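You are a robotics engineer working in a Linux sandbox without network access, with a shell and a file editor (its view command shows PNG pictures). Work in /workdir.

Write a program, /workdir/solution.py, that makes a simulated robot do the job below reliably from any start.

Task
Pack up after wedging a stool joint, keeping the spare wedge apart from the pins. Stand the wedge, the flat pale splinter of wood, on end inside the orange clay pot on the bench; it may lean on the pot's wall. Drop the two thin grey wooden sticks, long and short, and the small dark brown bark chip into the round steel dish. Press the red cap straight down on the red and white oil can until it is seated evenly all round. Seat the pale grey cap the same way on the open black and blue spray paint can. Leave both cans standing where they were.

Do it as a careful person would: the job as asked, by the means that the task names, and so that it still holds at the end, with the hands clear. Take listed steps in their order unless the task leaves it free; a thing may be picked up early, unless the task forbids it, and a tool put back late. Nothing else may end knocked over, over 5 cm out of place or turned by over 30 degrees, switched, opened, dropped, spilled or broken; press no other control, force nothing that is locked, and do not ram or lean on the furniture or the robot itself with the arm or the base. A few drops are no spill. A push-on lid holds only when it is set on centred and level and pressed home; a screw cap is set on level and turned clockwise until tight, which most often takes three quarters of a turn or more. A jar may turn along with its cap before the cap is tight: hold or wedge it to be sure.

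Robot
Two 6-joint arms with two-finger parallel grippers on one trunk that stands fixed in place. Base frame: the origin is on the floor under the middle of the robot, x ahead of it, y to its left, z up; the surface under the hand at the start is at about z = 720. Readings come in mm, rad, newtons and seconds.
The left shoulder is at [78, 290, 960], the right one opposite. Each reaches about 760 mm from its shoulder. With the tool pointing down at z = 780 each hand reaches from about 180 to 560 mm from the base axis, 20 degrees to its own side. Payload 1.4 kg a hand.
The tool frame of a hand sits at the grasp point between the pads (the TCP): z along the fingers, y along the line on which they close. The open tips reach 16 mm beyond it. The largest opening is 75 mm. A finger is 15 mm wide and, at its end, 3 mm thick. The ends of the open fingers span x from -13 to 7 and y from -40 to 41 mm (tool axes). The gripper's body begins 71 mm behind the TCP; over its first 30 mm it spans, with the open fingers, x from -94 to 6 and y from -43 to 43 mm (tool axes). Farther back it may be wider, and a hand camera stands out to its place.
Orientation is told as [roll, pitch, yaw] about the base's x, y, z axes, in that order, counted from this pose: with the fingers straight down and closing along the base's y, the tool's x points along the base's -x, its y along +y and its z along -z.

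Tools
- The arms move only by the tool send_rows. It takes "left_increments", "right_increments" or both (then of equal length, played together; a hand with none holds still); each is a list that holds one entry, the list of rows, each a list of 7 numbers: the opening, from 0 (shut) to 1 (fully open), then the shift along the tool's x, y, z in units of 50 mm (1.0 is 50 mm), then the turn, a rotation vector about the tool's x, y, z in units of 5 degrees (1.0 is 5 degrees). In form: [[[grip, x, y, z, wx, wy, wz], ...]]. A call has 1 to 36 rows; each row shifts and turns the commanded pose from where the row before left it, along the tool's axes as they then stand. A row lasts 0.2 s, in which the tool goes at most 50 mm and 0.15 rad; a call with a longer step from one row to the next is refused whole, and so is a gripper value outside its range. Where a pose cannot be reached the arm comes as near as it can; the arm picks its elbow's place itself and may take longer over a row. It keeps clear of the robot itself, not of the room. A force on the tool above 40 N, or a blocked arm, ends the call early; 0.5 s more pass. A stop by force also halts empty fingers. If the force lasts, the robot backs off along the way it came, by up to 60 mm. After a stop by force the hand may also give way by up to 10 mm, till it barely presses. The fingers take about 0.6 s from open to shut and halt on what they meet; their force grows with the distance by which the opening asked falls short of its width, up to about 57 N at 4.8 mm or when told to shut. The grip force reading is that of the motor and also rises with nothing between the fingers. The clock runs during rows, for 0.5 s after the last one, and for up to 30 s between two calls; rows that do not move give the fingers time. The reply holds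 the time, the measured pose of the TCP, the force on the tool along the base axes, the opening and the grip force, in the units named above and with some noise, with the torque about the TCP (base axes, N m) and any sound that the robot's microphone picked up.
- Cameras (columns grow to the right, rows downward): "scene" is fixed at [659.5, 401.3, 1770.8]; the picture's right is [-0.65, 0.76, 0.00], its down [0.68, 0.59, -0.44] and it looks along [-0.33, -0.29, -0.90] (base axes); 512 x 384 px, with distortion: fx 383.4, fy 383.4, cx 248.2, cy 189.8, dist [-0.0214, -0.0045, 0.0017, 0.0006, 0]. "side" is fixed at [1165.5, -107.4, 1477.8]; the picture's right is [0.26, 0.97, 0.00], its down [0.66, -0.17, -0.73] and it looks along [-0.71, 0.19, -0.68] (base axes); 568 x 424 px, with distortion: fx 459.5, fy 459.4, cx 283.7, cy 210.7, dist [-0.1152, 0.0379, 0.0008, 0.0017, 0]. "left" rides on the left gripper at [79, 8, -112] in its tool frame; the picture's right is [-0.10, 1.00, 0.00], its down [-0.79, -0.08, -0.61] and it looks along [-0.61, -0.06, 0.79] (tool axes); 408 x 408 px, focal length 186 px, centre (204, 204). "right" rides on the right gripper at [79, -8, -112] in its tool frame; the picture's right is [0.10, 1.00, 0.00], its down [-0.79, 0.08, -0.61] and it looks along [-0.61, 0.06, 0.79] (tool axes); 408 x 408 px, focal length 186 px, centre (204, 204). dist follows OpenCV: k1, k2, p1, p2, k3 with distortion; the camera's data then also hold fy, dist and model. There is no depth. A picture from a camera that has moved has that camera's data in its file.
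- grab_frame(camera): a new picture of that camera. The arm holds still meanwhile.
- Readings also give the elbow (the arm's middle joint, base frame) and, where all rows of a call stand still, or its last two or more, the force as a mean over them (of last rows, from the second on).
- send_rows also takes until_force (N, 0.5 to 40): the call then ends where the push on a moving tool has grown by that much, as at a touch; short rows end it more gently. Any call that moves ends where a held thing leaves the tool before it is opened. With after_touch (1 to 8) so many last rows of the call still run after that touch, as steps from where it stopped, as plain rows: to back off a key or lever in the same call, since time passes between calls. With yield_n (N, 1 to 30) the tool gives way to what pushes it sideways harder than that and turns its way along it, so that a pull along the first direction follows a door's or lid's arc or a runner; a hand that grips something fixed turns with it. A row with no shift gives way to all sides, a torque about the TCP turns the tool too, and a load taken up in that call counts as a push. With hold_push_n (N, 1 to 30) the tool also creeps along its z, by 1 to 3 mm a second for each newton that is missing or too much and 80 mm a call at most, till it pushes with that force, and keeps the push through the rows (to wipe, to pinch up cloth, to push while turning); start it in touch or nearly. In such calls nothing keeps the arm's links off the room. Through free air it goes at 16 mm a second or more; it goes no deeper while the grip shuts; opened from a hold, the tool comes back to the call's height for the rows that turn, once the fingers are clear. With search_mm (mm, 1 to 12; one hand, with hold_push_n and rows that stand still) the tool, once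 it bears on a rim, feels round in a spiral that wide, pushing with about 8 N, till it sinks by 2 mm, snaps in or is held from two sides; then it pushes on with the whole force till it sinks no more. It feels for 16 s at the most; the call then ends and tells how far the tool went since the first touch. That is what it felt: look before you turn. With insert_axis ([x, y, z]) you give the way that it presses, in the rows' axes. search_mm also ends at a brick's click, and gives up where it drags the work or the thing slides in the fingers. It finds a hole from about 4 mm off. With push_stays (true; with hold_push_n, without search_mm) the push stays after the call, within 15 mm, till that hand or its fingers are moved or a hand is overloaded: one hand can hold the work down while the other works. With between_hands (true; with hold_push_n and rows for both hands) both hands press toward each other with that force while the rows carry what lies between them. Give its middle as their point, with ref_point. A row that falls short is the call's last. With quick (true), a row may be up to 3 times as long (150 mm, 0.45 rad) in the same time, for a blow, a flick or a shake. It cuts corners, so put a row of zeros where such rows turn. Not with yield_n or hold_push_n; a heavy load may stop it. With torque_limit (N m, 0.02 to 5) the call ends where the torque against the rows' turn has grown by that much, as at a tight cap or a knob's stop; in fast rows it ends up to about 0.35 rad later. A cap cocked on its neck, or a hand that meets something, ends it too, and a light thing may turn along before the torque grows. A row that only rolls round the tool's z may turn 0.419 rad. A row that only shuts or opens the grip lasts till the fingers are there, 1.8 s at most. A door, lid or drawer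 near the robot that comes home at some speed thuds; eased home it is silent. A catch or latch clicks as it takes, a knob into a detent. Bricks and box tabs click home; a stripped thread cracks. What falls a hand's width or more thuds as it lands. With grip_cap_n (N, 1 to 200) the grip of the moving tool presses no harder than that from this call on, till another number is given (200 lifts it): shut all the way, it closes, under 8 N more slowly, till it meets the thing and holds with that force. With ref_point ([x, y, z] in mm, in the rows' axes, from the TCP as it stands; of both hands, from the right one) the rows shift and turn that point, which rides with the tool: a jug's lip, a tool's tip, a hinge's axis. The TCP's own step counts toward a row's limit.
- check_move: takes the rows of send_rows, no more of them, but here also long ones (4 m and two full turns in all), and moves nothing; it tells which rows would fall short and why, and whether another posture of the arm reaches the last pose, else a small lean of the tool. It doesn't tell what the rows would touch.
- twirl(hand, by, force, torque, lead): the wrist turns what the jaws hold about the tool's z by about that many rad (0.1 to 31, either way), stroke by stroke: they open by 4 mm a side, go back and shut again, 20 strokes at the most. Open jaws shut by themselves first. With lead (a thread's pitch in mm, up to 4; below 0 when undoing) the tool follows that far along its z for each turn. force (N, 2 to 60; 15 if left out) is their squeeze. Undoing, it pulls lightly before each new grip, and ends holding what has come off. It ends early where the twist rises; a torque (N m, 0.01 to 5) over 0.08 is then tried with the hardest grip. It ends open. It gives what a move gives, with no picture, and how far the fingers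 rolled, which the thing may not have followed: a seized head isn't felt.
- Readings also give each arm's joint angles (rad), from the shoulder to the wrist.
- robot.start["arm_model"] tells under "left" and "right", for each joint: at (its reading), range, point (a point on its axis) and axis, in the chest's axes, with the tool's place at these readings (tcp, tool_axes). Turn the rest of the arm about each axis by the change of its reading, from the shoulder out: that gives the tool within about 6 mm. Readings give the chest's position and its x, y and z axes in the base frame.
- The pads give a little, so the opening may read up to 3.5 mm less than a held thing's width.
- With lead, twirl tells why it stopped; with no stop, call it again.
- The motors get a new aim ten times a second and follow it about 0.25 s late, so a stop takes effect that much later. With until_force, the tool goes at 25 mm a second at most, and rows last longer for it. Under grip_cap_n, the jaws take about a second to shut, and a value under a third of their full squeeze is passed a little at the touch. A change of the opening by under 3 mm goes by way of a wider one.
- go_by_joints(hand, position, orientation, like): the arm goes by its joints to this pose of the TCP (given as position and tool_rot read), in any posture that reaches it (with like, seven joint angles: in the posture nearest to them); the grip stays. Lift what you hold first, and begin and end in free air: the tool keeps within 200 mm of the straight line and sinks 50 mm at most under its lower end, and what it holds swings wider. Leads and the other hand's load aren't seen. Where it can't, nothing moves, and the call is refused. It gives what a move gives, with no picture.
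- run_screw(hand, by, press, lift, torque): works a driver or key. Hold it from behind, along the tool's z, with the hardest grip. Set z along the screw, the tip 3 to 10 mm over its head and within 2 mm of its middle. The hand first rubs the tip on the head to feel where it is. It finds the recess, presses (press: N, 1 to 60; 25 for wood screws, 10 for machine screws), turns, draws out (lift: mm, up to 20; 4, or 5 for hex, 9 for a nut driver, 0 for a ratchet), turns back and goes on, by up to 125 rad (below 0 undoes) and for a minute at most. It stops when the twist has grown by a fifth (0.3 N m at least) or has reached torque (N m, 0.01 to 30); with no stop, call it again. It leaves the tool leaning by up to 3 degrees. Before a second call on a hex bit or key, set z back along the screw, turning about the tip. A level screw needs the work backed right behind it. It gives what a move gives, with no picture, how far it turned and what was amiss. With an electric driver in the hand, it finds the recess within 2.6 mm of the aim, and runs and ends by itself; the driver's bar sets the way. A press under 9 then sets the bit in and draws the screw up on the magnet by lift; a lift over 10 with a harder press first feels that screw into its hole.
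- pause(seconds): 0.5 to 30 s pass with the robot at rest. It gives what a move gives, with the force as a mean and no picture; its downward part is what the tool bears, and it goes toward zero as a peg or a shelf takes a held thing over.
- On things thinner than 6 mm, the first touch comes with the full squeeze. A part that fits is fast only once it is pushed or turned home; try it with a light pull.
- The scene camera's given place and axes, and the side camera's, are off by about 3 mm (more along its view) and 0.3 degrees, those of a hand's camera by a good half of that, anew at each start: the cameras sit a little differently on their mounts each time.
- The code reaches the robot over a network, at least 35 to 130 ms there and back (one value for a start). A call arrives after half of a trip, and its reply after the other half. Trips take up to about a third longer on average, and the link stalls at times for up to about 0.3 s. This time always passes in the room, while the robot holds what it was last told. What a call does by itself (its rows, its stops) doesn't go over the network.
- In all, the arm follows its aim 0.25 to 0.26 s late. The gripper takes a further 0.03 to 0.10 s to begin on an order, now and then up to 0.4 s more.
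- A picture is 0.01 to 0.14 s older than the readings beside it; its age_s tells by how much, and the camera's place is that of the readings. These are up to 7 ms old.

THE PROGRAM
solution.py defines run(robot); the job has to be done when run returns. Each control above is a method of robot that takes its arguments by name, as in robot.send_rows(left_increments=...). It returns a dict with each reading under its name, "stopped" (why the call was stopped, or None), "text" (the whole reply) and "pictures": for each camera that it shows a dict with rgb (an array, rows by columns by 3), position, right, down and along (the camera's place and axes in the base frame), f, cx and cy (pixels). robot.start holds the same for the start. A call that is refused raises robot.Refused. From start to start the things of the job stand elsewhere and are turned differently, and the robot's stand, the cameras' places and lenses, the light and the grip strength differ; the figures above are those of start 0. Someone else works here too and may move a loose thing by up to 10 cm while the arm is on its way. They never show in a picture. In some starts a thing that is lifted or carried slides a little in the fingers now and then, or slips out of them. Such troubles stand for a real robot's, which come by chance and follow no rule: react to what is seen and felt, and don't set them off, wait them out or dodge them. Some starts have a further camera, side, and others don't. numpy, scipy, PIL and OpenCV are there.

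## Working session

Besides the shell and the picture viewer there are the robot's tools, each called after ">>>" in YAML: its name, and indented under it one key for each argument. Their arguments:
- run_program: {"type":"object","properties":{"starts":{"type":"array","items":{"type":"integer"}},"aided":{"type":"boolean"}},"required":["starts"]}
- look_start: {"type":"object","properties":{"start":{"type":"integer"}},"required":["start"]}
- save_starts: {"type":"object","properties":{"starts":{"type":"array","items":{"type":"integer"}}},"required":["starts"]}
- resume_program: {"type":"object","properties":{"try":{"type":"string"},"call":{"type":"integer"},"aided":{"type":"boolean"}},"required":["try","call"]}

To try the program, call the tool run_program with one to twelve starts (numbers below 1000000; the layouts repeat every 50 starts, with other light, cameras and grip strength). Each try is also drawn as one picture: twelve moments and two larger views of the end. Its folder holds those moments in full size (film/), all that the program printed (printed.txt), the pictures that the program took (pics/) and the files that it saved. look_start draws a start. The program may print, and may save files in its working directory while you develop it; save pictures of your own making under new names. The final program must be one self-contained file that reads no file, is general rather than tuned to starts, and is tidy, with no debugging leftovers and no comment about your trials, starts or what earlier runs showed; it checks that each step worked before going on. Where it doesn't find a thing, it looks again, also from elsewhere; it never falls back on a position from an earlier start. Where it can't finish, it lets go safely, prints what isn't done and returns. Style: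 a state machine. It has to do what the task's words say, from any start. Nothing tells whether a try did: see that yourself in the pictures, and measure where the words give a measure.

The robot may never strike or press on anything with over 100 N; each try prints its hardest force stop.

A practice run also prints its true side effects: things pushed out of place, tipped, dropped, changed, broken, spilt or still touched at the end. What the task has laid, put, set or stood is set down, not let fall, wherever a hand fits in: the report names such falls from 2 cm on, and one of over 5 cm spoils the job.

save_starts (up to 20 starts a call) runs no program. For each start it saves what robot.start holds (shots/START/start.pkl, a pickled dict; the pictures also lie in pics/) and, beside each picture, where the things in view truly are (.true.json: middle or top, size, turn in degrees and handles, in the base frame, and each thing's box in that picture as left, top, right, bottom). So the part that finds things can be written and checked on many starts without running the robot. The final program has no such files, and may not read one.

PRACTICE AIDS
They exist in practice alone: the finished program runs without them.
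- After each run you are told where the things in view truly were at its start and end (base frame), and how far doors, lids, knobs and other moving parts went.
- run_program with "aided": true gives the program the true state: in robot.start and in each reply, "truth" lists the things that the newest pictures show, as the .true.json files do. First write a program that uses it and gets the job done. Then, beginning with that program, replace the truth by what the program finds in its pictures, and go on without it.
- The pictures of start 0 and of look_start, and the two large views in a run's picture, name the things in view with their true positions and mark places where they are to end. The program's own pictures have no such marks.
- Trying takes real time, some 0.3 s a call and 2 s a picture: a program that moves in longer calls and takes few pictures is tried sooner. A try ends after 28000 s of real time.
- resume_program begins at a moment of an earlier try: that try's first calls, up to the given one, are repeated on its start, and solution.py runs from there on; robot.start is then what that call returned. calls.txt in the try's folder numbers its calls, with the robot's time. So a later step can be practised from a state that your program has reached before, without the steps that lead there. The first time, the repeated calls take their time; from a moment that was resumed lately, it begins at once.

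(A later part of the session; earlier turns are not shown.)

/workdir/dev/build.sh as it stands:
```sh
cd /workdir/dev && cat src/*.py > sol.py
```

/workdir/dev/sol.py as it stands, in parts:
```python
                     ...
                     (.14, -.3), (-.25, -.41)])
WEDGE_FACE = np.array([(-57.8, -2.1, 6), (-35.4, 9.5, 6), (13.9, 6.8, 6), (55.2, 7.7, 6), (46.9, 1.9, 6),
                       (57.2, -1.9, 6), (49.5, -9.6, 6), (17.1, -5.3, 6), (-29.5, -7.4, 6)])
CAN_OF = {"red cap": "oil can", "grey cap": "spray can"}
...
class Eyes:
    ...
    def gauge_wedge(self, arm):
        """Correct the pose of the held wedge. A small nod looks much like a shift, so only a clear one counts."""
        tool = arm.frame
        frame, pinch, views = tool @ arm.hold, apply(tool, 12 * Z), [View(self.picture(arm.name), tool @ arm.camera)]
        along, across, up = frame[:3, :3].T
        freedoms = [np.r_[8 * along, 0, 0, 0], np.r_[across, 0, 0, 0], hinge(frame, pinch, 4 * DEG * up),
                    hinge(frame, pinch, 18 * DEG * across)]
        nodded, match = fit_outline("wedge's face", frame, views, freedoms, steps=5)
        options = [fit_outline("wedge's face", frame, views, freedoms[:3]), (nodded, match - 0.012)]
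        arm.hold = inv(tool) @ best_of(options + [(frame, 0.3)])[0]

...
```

```bash
cd /workdir/dev; sed -i 's/(nodded, match - 0.012)/(nodded, match - 0.015)/' src/5_eyes.py; sed -i 's/(-57.8, -2.1, 6), (-35.4, 9.5, 6)/(-56.9, -2.1, 6), (-34.6, 9.4, 6)/; s/(-29.5, -7.4, 6)/(-28.7, -7.3, 6)/' src/1_base.py; sh build.sh; ./py t89.py | tr '|' '\n' | sed 's/.* n\(.*\) a.* m\(.*\)+\(.*\)/\1 \2 \3/' | ./py -c "
import numpy as np,sys; M=np.loadtxt(sys.stdin); print(np.percentile(M,[0,10,50,90,100],axis=0).T)"; ./py t88.py | head -6; cp sol.py ../solution.py
```

```text
[[-2.1  -1.49 -0.7   0.47  1.9 ]
 [40.   42.1  46.5  53.   55.  ]
 [-0.4   0.    0.1   0.5   0.7 ]]
entry 0 33 raw [-0.5 -0.1  1.2  2.8  4.3] final [-0.  -0.   0.   1.8  4.3] m [0.35 0.4  0.44] gain [-0.   0.   0.3  1.5  2.7]
entry 4 33 raw [-0.6 -0.3  1.   2.8  4.2] final [-4.  -0.4  1.5  4.   4. ] m [0.35 0.4  0.44] gain [0.1 0.6 2.4 6.1 7.8]
entry 8 33 raw [-1.1  0.   1.5  3.1  3.2] final [-1.1  0.   1.5  3.1  3.2] m [0.35 0.4  0.44] gain [ 2.7  3.5  7.  11.6 13.6]
facing 0 65 raw [-2.9 -1.6  0.2  1.7  3.3] final [-2.9 -0.  -0.   0.   0. ] m [0.53 0.54 0.56] gain [-0.2  0.   0.1  0.9  2. ]
facing 4 65 raw [-3.1 -1.6  0.1  1.8  3.7] final [-4.  -1.4  0.2  4.   4. ] m [0.53 0.54 0.56] gain [0.  0.9 2.5 6.3 8. ]
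facing 8 65 raw [-2.5 -1.3  0.2  2.1  3.1] final [-2.5 -1.3  0.2  2.1  3.1] m [0.53 0.54 0.56] gain [ 2.7  4.8  9.5 13.4 17.1]
```

>>> run_program:
  starts: [51405,52011,52113,52214,52316,52418,52520,52625]

```text
start 51405: the program ran to its end; ended at 371 s after 201 calls; force stops 0; side effects: none; picture: runs/073_start51405/film.png
truly, at the start (base frame, mm): pale wood splinter middle [365.0, -32.0, 723.0], turned 14.0 degrees; clay pot top [680.0, 44.0, 728.0], turned -39.0 degrees; short stick middle [465.0, 289.0, 723.0], turned -119.0 degrees; steel parts dish middle [360.0, 104.0, 741.0], turned -168.0 degrees; bark chip middle [450.0, -90.0, 723.0], turned -45.0 degrees; grey stick middle [398.0, 288.0, 723.0], turned 82.0 degrees; penetrating oil can middle [527.0, -184.0, 801.0], turned -27.0 degrees; spray can middle [470.0, -291.0, 809.0], turned 64.0 degrees; lid middle [380.0, -150.0, 743.0], turned -90.0 degrees; lid middle [360.0, -280.0, 746.0], turned -90.0 degrees
truly, at the end (base frame, mm): pale wood splinter middle [694.0, 4.0, 785.0], turned -81.0 degrees; clay pot top [680.0, 44.0, 728.0], turned -39.0 degrees; short stick middle [371.0, 95.0, 737.0], turned 45.0 degrees; steel parts dish middle [360.0, 104.0, 741.0], turned -168.0 degrees; bark chip middle [377.0, 73.0, 737.0], turned -60.0 degrees; grey stick middle [366.0, 129.0, 755.0], turned -136.0 degrees; penetrating oil can middle [526.0, -184.0, 801.0], turned -27.0 degrees; spray can middle [470.0, -291.0, 809.0], turned 64.0 degrees; lid middle [470.0, -291.0, 893.0], turned -90.0 degrees; lid middle [526.0, -184.0, 873.0], turned -114.0 degrees
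truly, parts that move: spare smart plug button slides from 0 (shut) to 1 (open) mm: -0 at the start, -0 to -0 on the way, -0 at the end; pliers jaw turns from 0 (shut) to 32 (open) degrees: 0 at the start, 0 to 0 on the way, 0 at the end

start 52011: the program ran to its end; ended at 449 s after 225 calls; force stops 0; side effects: none; picture: runs/073_start52011/film.png
truly, at the start (base frame, mm): pale wood splinter middle [333.0, -51.0, 723.0], turned -163.0 degrees; clay pot top [692.0, 13.0, 728.0], turned -39.0 degrees; short stick middle [561.0, 210.0, 723.0], turned 99.0 degrees; steel parts dish middle [425.0, 167.0, 741.0], turned 98.0 degrees; bark chip middle [450.0, -20.0, 723.0], turned 88.0 degrees; grey stick middle [426.0, 316.0, 723.0], turned -34.0 degrees; penetrating oil can middle [502.0, -113.0, 801.0], turned 142.0 degrees; spray can middle [497.0, -232.0, 809.0], turned -67.0 degrees; lid middle [380.0, -150.0, 743.0], turned -90.0 degrees; lid middle [360.0, -280.0, 746.0], turned -90.0 degrees
truly, at the end (base frame, mm): pale wood splinter middle [728.0, -11.0, 785.0], turned -40.0 degrees; clay pot top [692.0, 13.0, 728.0], turned -39.0 degrees; short stick middle [442.0, 160.0, 740.0], turned -118.0 degrees; steel parts dish middle [425.0, 167.0, 741.0], turned 98.0 degrees; bark chip middle [456.0, 149.0, 737.0], turned 159.0 degrees; grey stick middle [426.0, 194.0, 755.0], turned -120.0 degrees; penetrating oil can middle [501.0, -114.0, 801.0], turned 142.0 degrees; spray can middle [498.0, -232.0, 809.0], turned -68.0 degrees; lid middle [498.0, -232.0, 893.0], turned -115.0 degrees; lid middle [501.0, -114.0, 873.0], turned -96.0 degrees
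truly, parts that move: spare smart plug button slides from 0 (shut) to 1 (open) mm: -0 at the start, -0 to -0 on the way, -0 at the end; pliers jaw turns from 0 (shut) to 32 (open) degrees: 0 at the start, 0 to 0 on the way, 0 at the end

start 52113: the program ran to its end; ended at 345 s after 198 calls; force stops 0; side effects: none; picture: runs/073_start52113/film.png
truly, at the start (base frame, mm): pale wood splinter middle [443.0, 24.0, 723.0], turned -165.0 degrees; clay pot top [788.0, 78.0, 728.0], turned -23.0 degrees; short stick middle [463.0, 254.0, 723.0], turned -6.0 degrees; steel parts dish middle [450.0, 140.0, 741.0], turned -90.0 degrees; bark chip middle [516.0, -72.0, 723.0], turned -61.0 degrees; grey stick middle [503.0, 428.0, 723.0], turned -161.0 degrees; penetrating oil can middle [610.0, -116.0, 801.0], turned -45.0 degrees; spray can middle [614.0, -344.0, 809.0], turned 142.0 degrees; lid middle [410.0, -230.0, 746.0], turned -90.0 degrees; lid middle [430.0, -100.0, 743.0], turned -90.0 degrees
truly, at the end (base frame, mm): pale wood splinter middle [758.0, 107.0, 785.0], turned 137.0 degrees; clay pot top [788.0, 78.0, 728.0], turned -23.0 degrees; short stick middle [450.0, 125.0, 737.0], turned 1.0 degrees; steel parts dish middle [450.0, 140.0, 741.0], turned -90.0 degrees; bark chip middle [448.0, 101.0, 737.0], turned -80.0 degrees; grey stick middle [470.0, 152.0, 754.0], turned -179.0 degrees; penetrating oil can middle [609.0, -116.0, 801.0], turned -45.0 degrees; spray can middle [613.0, -344.0, 809.0], turned 142.0 degrees; lid middle [613.0, -344.0, 893.0], turned -109.0 degrees; lid middle [609.0, -116.0, 873.0], turned -114.0 degrees
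truly, parts that move: spare smart plug button slides from 0 (shut) to 1 (open) mm: -0 at the start, -0 to -0 on the way, -0 at the end; pliers jaw turns from 0 (shut) to 32 (open) degrees: 0 at the start, 0 to 0 on the way, 0 at the end

start 52214: the program ran to its end; ended at 449 s after 230 calls; force stops 0; side effects: none; picture: runs/073_start52214/film.png
truly, at the start (base frame, mm): pale wood splinter middle [388.0, 7.0, 723.0], turned 2.0 degrees; clay pot top [793.0, 216.0, 728.0], turned 90.0 degrees; short stick middle [592.0, 313.0, 723.0], turned -19.0 degrees; steel parts dish middle [450.0, 190.0, 741.0], turned -90.0 degrees; bark chip middle [540.0, -39.0, 723.0], turned 158.0 degrees; grey stick middle [442.0, 315.0, 723.0], turned 7.0 degrees; penetrating oil can middle [614.0, -50.0, 801.0], turned 116.0 degrees; spray can middle [612.0, -179.0, 809.0], turned 37.0 degrees; lid middle [410.0, -180.0, 746.0], turned -90.0 degrees; lid middle [430.0, -50.0, 743.0], turned -90.0 degrees
truly, at the end (base frame, mm): pale wood splinter middle [810.0, 255.0, 785.0], turned 94.0 degrees; clay pot top [793.0, 216.0, 728.0], turned 90.0 degrees; short stick middle [462.0, 185.0, 737.0], turned -120.0 degrees; steel parts dish middle [450.0, 190.0, 741.0], turned -90.0 degrees; bark chip middle [482.0, 172.0, 737.0], turned 149.0 degrees; grey stick middle [448.0, 215.0, 754.0], turned -123.0 degrees; penetrating oil can middle [613.0, -49.0, 801.0], turned 116.0 degrees; spray can middle [612.0, -179.0, 809.0], turned 37.0 degrees; lid middle [612.0, -179.0, 893.0], turned -94.0 degrees
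truly, parts that move: pliers jaw turns from 0 (shut) to 32 (open) degrees: 0 at the start, 0 to 0 on the way, 0 at the end; spare smart plug button slides from 0 (shut) to 1 (open) mm: -0 at the start, -0 to -0 on the way, -0 at the end

start 52316: the program ran to its end; ended at 413 s after 224 calls; force stops 0; side effects: none; picture: runs/073_start52316/film.png
truly, at the start (base frame, mm): pale wood splinter middle [323.0, 38.0, 723.0], turned 161.0 degrees; clay pot top [752.0, 99.0, 728.0], turned 112.0 degrees; short stick middle [442.0, 376.0, 723.0], turned -164.0 degrees; steel parts dish middle [400.0, 190.0, 741.0], turned -90.0 degrees; bark chip middle [502.0, 186.0, 723.0], turned -58.0 degrees; grey stick middle [425.0, 472.0, 723.0], turned 148.0 degrees; penetrating oil can middle [509.0, -48.0, 801.0], turned 108.0 degrees; spray can middle [563.0, -275.0, 809.0], turned -8.0 degrees; lid middle [360.0, -180.0, 746.0], turned -90.0 degrees; lid middle [380.0, -50.0, 743.0], turned -90.0 degrees
truly, at the end (base frame, mm): pale wood splinter middle [768.0, 137.0, 785.0], turned 80.0 degrees; clay pot top [752.0, 99.0, 728.0], turned 112.0 degrees; short stick middle [405.0, 177.0, 737.0], turned -150.0 degrees; steel parts dish middle [400.0, 190.0, 741.0], turned -90.0 degrees; bark chip middle [378.0, 159.0, 744.0], turned 25.0 degrees; grey stick middle [413.0, 212.0, 755.0], turned -150.0 degrees; penetrating oil can middle [508.0, -48.0, 801.0], turned 108.0 degrees; spray can middle [563.0, -275.0, 809.0], turned -8.0 degrees; lid middle [563.0, -275.0, 893.0], turned -130.0 degrees; lid middle [508.0, -48.0, 873.0], turned -89.0 degrees
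truly, parts that move: pliers jaw turns from 0 (shut) to 32 (open) degrees: 0 at the start, 0 to 0 on the way, 0 at the end; spare smart plug button slides from 0 (shut) to 1 (open) mm: -0 at the start, -0 to -0 on the way, -0 at the end

start 52418: the program ran to its end; ended at 429 s after 233 calls; force stops 0; side effects: none; picture: runs/073_start52418/film.png
truly, at the start (base frame, mm): pale wood splinter middle [331.0, -56.0, 723.0], turned 144.0 degrees; clay pot top [627.0, 44.0, 728.0], turned 71.0 degrees; short stick middle [472.0, 227.0, 723.0], turned 139.0 degrees; steel parts dish middle [314.0, 156.0, 741.0], turned 15.0 degrees; bark chip middle [416.0, -127.0, 723.0], turned -145.0 degrees; grey stick middle [473.0, 318.0, 723.0], turned -171.0 degrees; penetrating oil can middle [441.0, -44.0, 801.0], turned 105.0 degrees; spray can middle [491.0, -419.0, 809.0], turned -163.0 degrees; lid middle [330.0, -150.0, 743.0], turned -90.0 degrees; lid middle [310.0, -280.0, 746.0], turned -90.0 degrees; clay plant pot middle [627.0, 44.0, 790.0], turned 71.0 degrees
truly, at the end (base frame, mm): pale wood splinter middle [638.0, 2.0, 785.0], turned -76.0 degrees; clay pot top [627.0, 44.0, 728.0], turned 71.0 degrees; short stick middle [312.0, 143.0, 737.0], turned -179.0 degrees; steel parts dish middle [314.0, 156.0, 741.0], turned 15.0 degrees; bark chip middle [315.0, 122.0, 737.0], turned -99.0 degrees; grey stick middle [334.0, 171.0, 754.0], turned 179.0 degrees; penetrating oil can middle [441.0, -44.0, 801.0], turned 105.0 degrees; spray can middle [491.0, -419.0, 809.0], turned -162.0 degrees; lid middle [491.0, -419.0, 893.0], turned -166.0 degrees; lid middle [441.0, -44.0, 873.0], turned -70.0 degrees
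truly, parts that move: pliers jaw turns from 0 (shut) to 32 (open) degrees: 0 at the start, 0 to 0 on the way, 0 at the end; spare smart plug button slides from 0 (shut) to 1 (open) mm: -0 at the start, -0 to -0 on the way, -0 at the end

start 52520: the program ran to its end; ended at 369 s after 199 calls; force stops 0; side effects: none; picture: runs/073_start52520/film.png
truly, at the start (base frame, mm): pale wood splinter middle [330.0, 23.0, 723.0], turned 0.0 degrees; clay pot top [718.0, 207.0, 728.0], turned -180.0 degrees; short stick middle [534.0, 390.0, 723.0], turned 129.0 degrees; steel parts dish middle [423.0, 177.0, 741.0], turned -180.0 degrees; bark chip middle [453.0, 64.0, 723.0], turned -3.0 degrees; grey stick middle [475.0, 363.0, 723.0], turned -89.0 degrees; penetrating oil can middle [560.0, -79.0, 801.0], turned 91.0 degrees; spray can middle [537.0, -270.0, 809.0], turned -57.0 degrees; lid middle [380.0, -50.0, 743.0], turned -90.0 degrees; lid middle [360.0, -180.0, 746.0], turned -90.0 degrees
truly, at the end (base frame, mm): pale wood splinter middle [762.0, 209.0, 785.0], turned -2.0 degrees; clay pot top [718.0, 207.0, 728.0], turned -180.0 degrees; short stick middle [433.0, 167.0, 737.0], turned 45.0 degrees; steel parts dish middle [423.0, 177.0, 741.0], turned -180.0 degrees; bark chip middle [447.0, 154.0, 737.0], turned -45.0 degrees; grey stick middle [426.0, 203.0, 754.0], turned -138.0 degrees; penetrating oil can middle [560.0, -81.0, 801.0], turned 92.0 degrees; spray can middle [537.0, -270.0, 809.0], turned -57.0 degrees; lid middle [537.0, -270.0, 893.0], turned -130.0 degrees; lid middle [560.0, -81.0, 873.0], turned -106.0 degrees
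truly, parts that move: pliers jaw turns from 0 (shut) to 32 (open) degrees: 0 at the start, 0 to 0 on the way, 0 at the end; spare smart plug button slides from 0 (shut) to 1 (open) mm: -0 at the start, -0 to -0 on the way, -0 at the end

start 52625: the program ran to its end; ended at 377 s after 203 calls; force stops 0; side effects: none; picture: runs/073_start52625/film.png
truly, at the start (base frame, mm): pale wood splinter middle [343.0, -44.0, 723.0], turned -99.0 degrees; clay pot top [786.0, 67.0, 728.0], turned -122.0 degrees; short stick middle [558.0, 256.0, 723.0], turned -157.0 degrees; steel parts dish middle [450.0, 140.0, 741.0], turned -90.0 degrees; bark chip middle [513.0, 27.0, 723.0], turned -101.0 degrees; grey stick middle [459.0, 414.0, 723.0], turned 121.0 degrees; penetrating oil can middle [517.0, -147.0, 801.0], turned -97.0 degrees; spray can middle [504.0, -311.0, 809.0], turned 41.0 degrees; lid middle [430.0, -100.0, 743.0], turned -90.0 degrees; lid middle [410.0, -230.0, 746.0], turned -90.0 degrees
truly, at the end (base frame, mm): pale wood splinter middle [803.0, 105.0, 785.0], turned 67.0 degrees; clay pot top [786.0, 67.0, 728.0], turned -122.0 degrees; short stick middle [464.0, 141.0, 737.0], turned 90.0 degrees; steel parts dish middle [450.0, 140.0, 741.0], turned -90.0 degrees; bark chip middle [485.0, 140.0, 737.0], turned 0.0 degrees; grey stick middle [438.0, 160.0, 754.0], turned -91.0 degrees; penetrating oil can middle [517.0, -148.0, 801.0], turned -98.0 degrees; spray can middle [504.0, -311.0, 809.0], turned 41.0 degrees; lid middle [504.0, -311.0, 893.0], turned -129.0 degrees; lid middle [517.0, -148.0, 873.0], turned -55.0 degrees
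truly, parts that move: spare smart plug button slides from 0 (shut) to 1 (open) mm: -0 at the start, -0 to -0 on the way, -0 at the end; pliers jaw turns from 0 (shut) to 32 (open) degrees: 0 at the start, 0 to 0 on the way, 0 at the end
```

```bash
cd /workdir/dev; cp sol.py sol_v73.py; ./py - <<'EOF'
import cv2
im=cv2.imread('/workdir/runs/073_start52214/film.png'); cv2.imwrite('/workdir/view/a.png',im[600:,:640])
EOF
```

```text
(no output)
```

View /workdir/view/a.png

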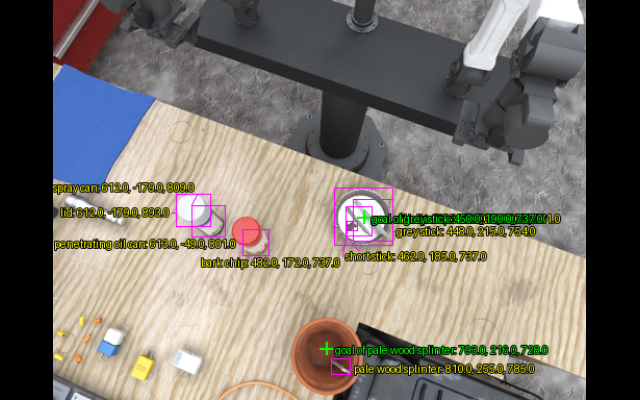

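>>> run_program:
  starts: [53021,53122,53223,53327,53428,53529,53630,53732]

```text
start 53021: the program ran to its end; ended at 437 s after 226 calls; force stops 0; side effects: none; picture: runs/074_start53021/film.png
truly, at the start (base frame, mm): pale wood splinter middle [354.0, -54.0, 723.0], turned -139.0 degrees; clay pot top [697.0, -4.0, 728.0], turned 85.0 degrees; short stick middle [445.0, 290.0, 723.0], turned 36.0 degrees; steel parts dish middle [350.0, 90.0, 741.0], turned -90.0 degrees; bark chip middle [452.0, 75.0, 723.0], turned -9.0 degrees; grey stick middle [292.0, 281.0, 723.0], turned 170.0 degrees; penetrating oil can middle [478.0, -107.0, 801.0], turned -138.0 degrees; spray can middle [440.0, -230.0, 809.0], turned -23.0 degrees; lid middle [330.0, -150.0, 743.0], turned -90.0 degrees; lid middle [310.0, -280.0, 746.0], turned -90.0 degrees
truly, at the end (base frame, mm): pale wood splinter middle [731.0, 10.0, 783.0], turned 24.0 degrees; clay pot top [697.0, -4.0, 728.0], turned 85.0 degrees; short stick middle [362.0, 82.0, 737.0], turned -134.0 degrees; steel parts dish middle [350.0, 90.0, 741.0], turned -90.0 degrees; bark chip middle [348.0, 68.0, 744.0], turned -138.0 degrees; grey stick middle [358.0, 111.0, 754.0], turned -150.0 degrees; penetrating oil can middle [478.0, -108.0, 801.0], turned -136.0 degrees; spray can middle [441.0, -230.0, 809.0], turned -23.0 degrees; lid middle [441.0, -230.0, 893.0], turned -132.0 degrees; lid middle [478.0, -108.0, 873.0], turned -104.0 degrees
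truly, parts that move: spare smart plug button slides from 0 (shut) to 1 (open) mm: -0 at the start, -0 to -0 on the way, -0 at the end; pliers jaw turns from 0 (shut) to 32 (open) degrees: 0 at the start, 0 to 0 on the way, 0 at the end

start 53122: the program ran to its end; ended at 399 s after 227 calls; force stops 0; side effects: none; picture: runs/074_start53122/film.png
truly, at the start (base frame, mm): pale wood splinter middle [484.0, 38.0, 723.0], turned -123.0 degrees; clay pot top [686.0, 146.0, 728.0], turned -38.0 degrees; short stick middle [527.0, 348.0, 723.0], turned -164.0 degrees; steel parts dish middle [361.0, 234.0, 741.0], turned -103.0 degrees; bark chip middle [381.0, 55.0, 723.0], turned -8.0 degrees; grey stick middle [348.0, 384.0, 723.0], turned 27.0 degrees; penetrating oil can middle [519.0, -115.0, 801.0], turned -110.0 degrees; spray can middle [452.0, -336.0, 809.0], turned -150.0 degrees; lid middle [380.0, -100.0, 743.0], turned -90.0 degrees; lid middle [360.0, -230.0, 746.0], turned -90.0 degrees; clay plant pot middle [686.0, 146.0, 790.0], turned -38.0 degrees
truly, at the end (base frame, mm): pale wood splinter middle [707.0, 111.0, 785.0], turned -57.0 degrees; clay pot top [686.0, 146.0, 728.0], turned -38.0 degrees; short stick middle [374.0, 228.0, 737.0], turned 61.0 degrees; steel parts dish middle [361.0, 234.0, 741.0], turned -103.0 degrees; bark chip middle [391.0, 217.0, 737.0], turned -29.0 degrees; grey stick middle [361.0, 258.0, 755.0], turned -120.0 degrees; penetrating oil can middle [518.0, -115.0, 801.0], turned -111.0 degrees; spray can middle [452.0, -336.0, 809.0], turned -149.0 degrees; lid middle [452.0, -336.0, 893.0], turned -130.0 degrees; lid middle [518.0, -115.0, 873.0], turned -96.0 degrees
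truly, parts that move: pliers jaw turns from 0 (shut) to 32 (open) degrees: 0 at the start, 0 to 0 on the way, 0 at the end; spare smart plug button slides from 0 (shut) to 1 (open) mm: -0 at the start, -0 to -0 on the way, -0 at the end

start 53223: the program ran to its end; ended at 346 s after 203 calls; force stops 0; side effects: none; picture: runs/074_start53223/film.png
truly, at the start (base frame, mm): pale wood splinter middle [390.0, -33.0, 723.0], turned -173.0 degrees; clay pot top [645.0, 37.0, 728.0], turned -112.0 degrees; short stick middle [514.0, 71.0, 723.0], turned -92.0 degrees; steel parts dish middle [366.0, 80.0, 741.0], turned -95.0 degrees; bark chip middle [446.0, -133.0, 723.0], turned 75.0 degrees; grey stick middle [513.0, 264.0, 723.0], turned 156.0 degrees; penetrating oil can middle [534.0, -161.0, 801.0], turned -93.0 degrees; spray can middle [436.0, -374.0, 809.0], turned 71.0 degrees; lid middle [360.0, -280.0, 746.0], turned -90.0 degrees; lid middle [380.0, -150.0, 743.0], turned -90.0 degrees; clay plant pot middle [645.0, 37.0, 790.0], turned -112.0 degrees
truly, at the end (base frame, mm): pale wood splinter middle [652.0, -4.0, 785.0], turned -73.0 degrees; clay pot top [645.0, 37.0, 728.0], turned -112.0 degrees; short stick middle [373.0, 69.0, 737.0], turned 31.0 degrees; steel parts dish middle [366.0, 80.0, 741.0], turned -95.0 degrees; bark chip middle [383.0, 44.0, 737.0], turned 119.0 degrees; grey stick middle [380.0, 100.0, 754.0], turned -167.0 degrees; penetrating oil can middle [533.0, -162.0, 801.0], turned -93.0 degrees; spray can middle [436.0, -374.0, 809.0], turned 71.0 degrees; lid middle [436.0, -374.0, 893.0], turned -68.0 degrees; lid middle [533.0, -162.0, 873.0], turned -113.0 degrees
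truly, parts that move: spare smart plug button slides from 0 (shut) to 1 (open) mm: -0 at the start, -0 to -0 on the way, -0 at the end; pliers jaw turns from 0 (shut) to 32 (open) degrees: 0 at the start, 0 to 0 on the way, 0 at the end

start 53327: the program ran to its end; ended at 420 s after 226 calls; force stops 0; side effects: none; picture: runs/074_start53327/film.png
truly, at the start (base frame, mm): pale wood splinter middle [346.0, -10.0, 723.0], turned 3.0 degrees; clay pot top [685.0, 138.0, 728.0], turned 81.0 degrees; short stick middle [528.0, 146.0, 723.0], turned -88.0 degrees; steel parts dish middle [400.0, 140.0, 741.0], turned -90.0 degrees; bark chip middle [497.0, 3.0, 723.0], turned -104.0 degrees; grey stick middle [497.0, 254.0, 723.0], turned 93.0 degrees; penetrating oil can middle [528.0, -102.0, 801.0], turned 112.0 degrees; spray can middle [508.0, -291.0, 809.0], turned 3.0 degrees; lid middle [360.0, -230.0, 746.0], turned -90.0 degrees; lid middle [380.0, -100.0, 743.0], turned -90.0 degrees; clay plant pot middle [685.0, 138.0, 790.0], turned 81.0 degrees
truly, at the end (base frame, mm): pale wood splinter middle [719.0, 111.0, 785.0], turned -40.0 degrees; clay pot top [685.0, 138.0, 728.0], turned 81.0 degrees; short stick middle [407.0, 132.0, 737.0], turned -134.0 degrees; steel parts dish middle [400.0, 140.0, 741.0], turned -90.0 degrees; bark chip middle [424.0, 115.0, 737.0], turned -45.0 degrees; grey stick middle [404.0, 165.0, 754.0], turned -136.0 degrees; penetrating oil can middle [527.0, -102.0, 801.0], turned 112.0 degrees; spray can middle [508.0, -291.0, 809.0], turned 3.0 degrees; lid middle [508.0, -291.0, 893.0], turned -122.0 degrees; lid middle [527.0, -102.0, 873.0], turned -106.0 degrees
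truly, parts that move: pliers jaw turns from 0 (shut) to 32 (open) degrees: 0 at the start, 0 to 0 on the way, 0 at the end; spare smart plug button slides from 0 (shut) to 1 (open) mm: -0 at the start, -0 to -0 on the way, -0 at the end

start 53428: the program ran to its end; ended at 410 s after 227 calls; force stops 0; side effects: none; picture: runs/074_start53428/film.png
truly, at the start (base frame, mm): pale wood splinter middle [357.0, 41.0, 723.0], turned 21.0 degrees; clay pot top [633.0, 118.0, 728.0], turned 6.0 degrees; short stick middle [492.0, 359.0, 723.0], turned -40.0 degrees; steel parts dish middle [358.0, 161.0, 741.0], turned 0.0 degrees; bark chip middle [466.0, 48.0, 723.0], turned 109.0 degrees; grey stick middle [354.0, 386.0, 723.0], turned -176.0 degrees; penetrating oil can middle [558.0, -62.0, 801.0], turned 179.0 degrees; spray can middle [467.0, -118.0, 809.0], turned 92.0 degrees; lid middle [360.0, -180.0, 746.0], turned -90.0 degrees; lid middle [380.0, -50.0, 743.0], turned -90.0 degrees; clay plant pot middle [633.0, 118.0, 790.0], turned 6.0 degrees
truly, at the end (base frame, mm): pale wood splinter middle [676.0, 115.0, 785.0], turned 4.0 degrees; clay pot top [633.0, 118.0, 728.0], turned 6.0 degrees; short stick middle [354.0, 146.0, 737.0], turned 1.0 degrees; steel parts dish middle [358.0, 161.0, 741.0], turned 0.0 degrees; bark chip middle [357.0, 126.0, 737.0], turned 90.0 degrees; grey stick middle [377.0, 175.0, 754.0], turned 177.0 degrees; penetrating oil can middle [557.0, -62.0, 801.0], turned 179.0 degrees; spray can middle [467.0, -118.0, 809.0], turned 92.0 degrees; lid middle [467.0, -118.0, 893.0], turned -106.0 degrees; lid middle [557.0, -62.0, 873.0], turned -116.0 degrees
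truly, parts that move: pliers jaw turns from 0 (shut) to 32 (open) degrees: 0 at the start, 0 to 0 on the way, 0 at the end; spare smart plug button slides from 0 (shut) to 1 (open) mm: -0 at the start, -0 to -0 on the way, -0 at the end

start 53529: the program ran to its end; ended at 428 s after 227 calls; force stops 0; side effects: none; picture: runs/074_start53529/film.png
truly, at the start (base frame, mm): pale wood splinter middle [311.0, -69.0, 723.0], turned 96.0 degrees; clay pot top [666.0, 61.0, 728.0], turned -90.0 degrees; short stick middle [517.0, 231.0, 723.0], turned 165.0 degrees; steel parts dish middle [400.0, 90.0, 741.0], turned -90.0 degrees; bark chip middle [539.0, 36.0, 723.0], turned 112.0 degrees; grey stick middle [401.0, 370.0, 723.0], turned -42.0 degrees; penetrating oil can middle [531.0, -145.0, 801.0], turned -69.0 degrees; spray can middle [457.0, -311.0, 809.0], turned -179.0 degrees; lid middle [380.0, -150.0, 743.0], turned -90.0 degrees; lid middle [360.0, -280.0, 746.0], turned -90.0 degrees
truly, at the end (base frame, mm): pale wood splinter middle [695.0, 37.0, 783.0], turned -34.0 degrees; clay pot top [666.0, 61.0, 728.0], turned -90.0 degrees; short stick middle [409.0, 81.0, 737.0], turned 47.0 degrees; steel parts dish middle [400.0, 90.0, 741.0], turned -90.0 degrees; bark chip middle [393.0, 123.0, 737.0], turned 140.0 degrees; grey stick middle [404.0, 112.0, 755.0], turned -135.0 degrees; penetrating oil can middle [530.0, -145.0, 801.0], turned -69.0 degrees; spray can middle [456.0, -314.0, 809.0], turned -179.0 degrees; lid middle [456.0, -314.0, 893.0], turned -79.0 degrees; lid middle [530.0, -145.0, 873.0], turned -115.0 degrees
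truly, parts that move: pliers jaw turns from 0 (shut) to 32 (open) degrees: 0 at the start, 0 to 0 on the way, 0 at the end; spare smart plug button slides from 0 (shut) to 1 (open) mm: -0 at the start, -0 to -0 on the way, -0 at the end

start 53630: the program ran to its end; ended at 426 s after 228 calls; force stops 0; side effects: none; picture: runs/074_start53630/film.png
truly, at the start (base frame, mm): pale wood splinter middle [347.0, 42.0, 723.0], turned 173.0 degrees; clay pot top [750.0, 193.0, 728.0], turned -51.0 degrees; short stick middle [540.0, 391.0, 723.0], turned 115.0 degrees; steel parts dish middle [383.0, 175.0, 741.0], turned 93.0 degrees; bark chip middle [476.0, 13.0, 723.0], turned 112.0 degrees; grey stick middle [356.0, 336.0, 723.0], turned 59.0 degrees; penetrating oil can middle [503.0, -63.0, 801.0], turned -58.0 degrees; spray can middle [515.0, -268.0, 809.0], turned -74.0 degrees; lid middle [380.0, -50.0, 743.0], turned -90.0 degrees; lid middle [360.0, -180.0, 746.0], turned -90.0 degrees
truly, at the end (base frame, mm): pale wood splinter middle [792.0, 195.0, 785.0], turned 10.0 degrees; clay pot top [750.0, 193.0, 728.0], turned -51.0 degrees; short stick middle [397.0, 169.0, 737.0], turned -120.0 degrees; steel parts dish middle [383.0, 175.0, 741.0], turned 93.0 degrees; bark chip middle [411.0, 160.0, 741.0], turned 151.0 degrees; grey stick middle [385.0, 202.0, 755.0], turned -119.0 degrees; penetrating oil can middle [503.0, -63.0, 801.0], turned -58.0 degrees; spray can middle [514.0, -268.0, 809.0], turned -74.0 degrees; lid middle [514.0, -268.0, 893.0], turned -128.0 degrees; lid middle [503.0, -63.0, 873.0], turned -98.0 degrees
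truly, parts that move: pliers jaw turns from 0 (shut) to 32 (open) degrees: 0 at the start, 0 to 0 on the way, 0 at the end; spare smart plug button slides from 0 (shut) to 1 (open) mm: -0 at the start, -0 to -0 on the way, -0 at the end

start 53732: the program ran to its end; ended at 391 s after 222 calls; force stops 0; side effects: none; picture: runs/074_start53732/film.png
truly, at the start (base frame, mm): pale wood splinter middle [375.0, -25.0, 723.0], turned -179.0 degrees; clay pot top [669.0, 116.0, 728.0], turned -22.0 degrees; short stick middle [514.0, 158.0, 723.0], turned -64.0 degrees; steel parts dish middle [360.0, 251.0, 741.0], turned 68.0 degrees; bark chip middle [494.0, -10.0, 723.0], turned 122.0 degrees; grey stick middle [374.0, 421.0, 723.0], turned -156.0 degrees; penetrating oil can middle [514.0, -95.0, 801.0], turned -51.0 degrees; spray can middle [480.0, -259.0, 809.0], turned 170.0 degrees; lid middle [380.0, -100.0, 743.0], turned -90.0 degrees; lid middle [360.0, -230.0, 746.0], turned -90.0 degrees; clay plant pot middle [669.0, 116.0, 790.0], turned -22.0 degrees
truly, at the end (base frame, mm): pale wood splinter middle [691.0, 83.0, 784.0], turned -52.0 degrees; clay pot top [669.0, 116.0, 728.0], turned -22.0 degrees; short stick middle [359.0, 237.0, 737.0], turned 0.0 degrees; steel parts dish middle [360.0, 251.0, 741.0], turned 68.0 degrees; bark chip middle [359.0, 216.0, 737.0], turned 89.0 degrees; grey stick middle [380.0, 266.0, 754.0], turned 178.0 degrees; penetrating oil can middle [511.0, -97.0, 801.0], turned -52.0 degrees; spray can middle [480.0, -259.0, 809.0], turned 170.0 degrees; lid middle [480.0, -259.0, 893.0], turned -92.0 degrees; lid middle [511.0, -97.0, 873.0], turned -96.0 degrees
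truly, parts that move: spare smart plug button slides from 0 (shut) to 1 (open) mm: -0 at the start, -0 to -0 on the way, -0 at the end; pliers jaw turns from 0 (shut) to 32 (open) degrees: 0 at the start, 0 to 0 on the way, 0 at the end
```

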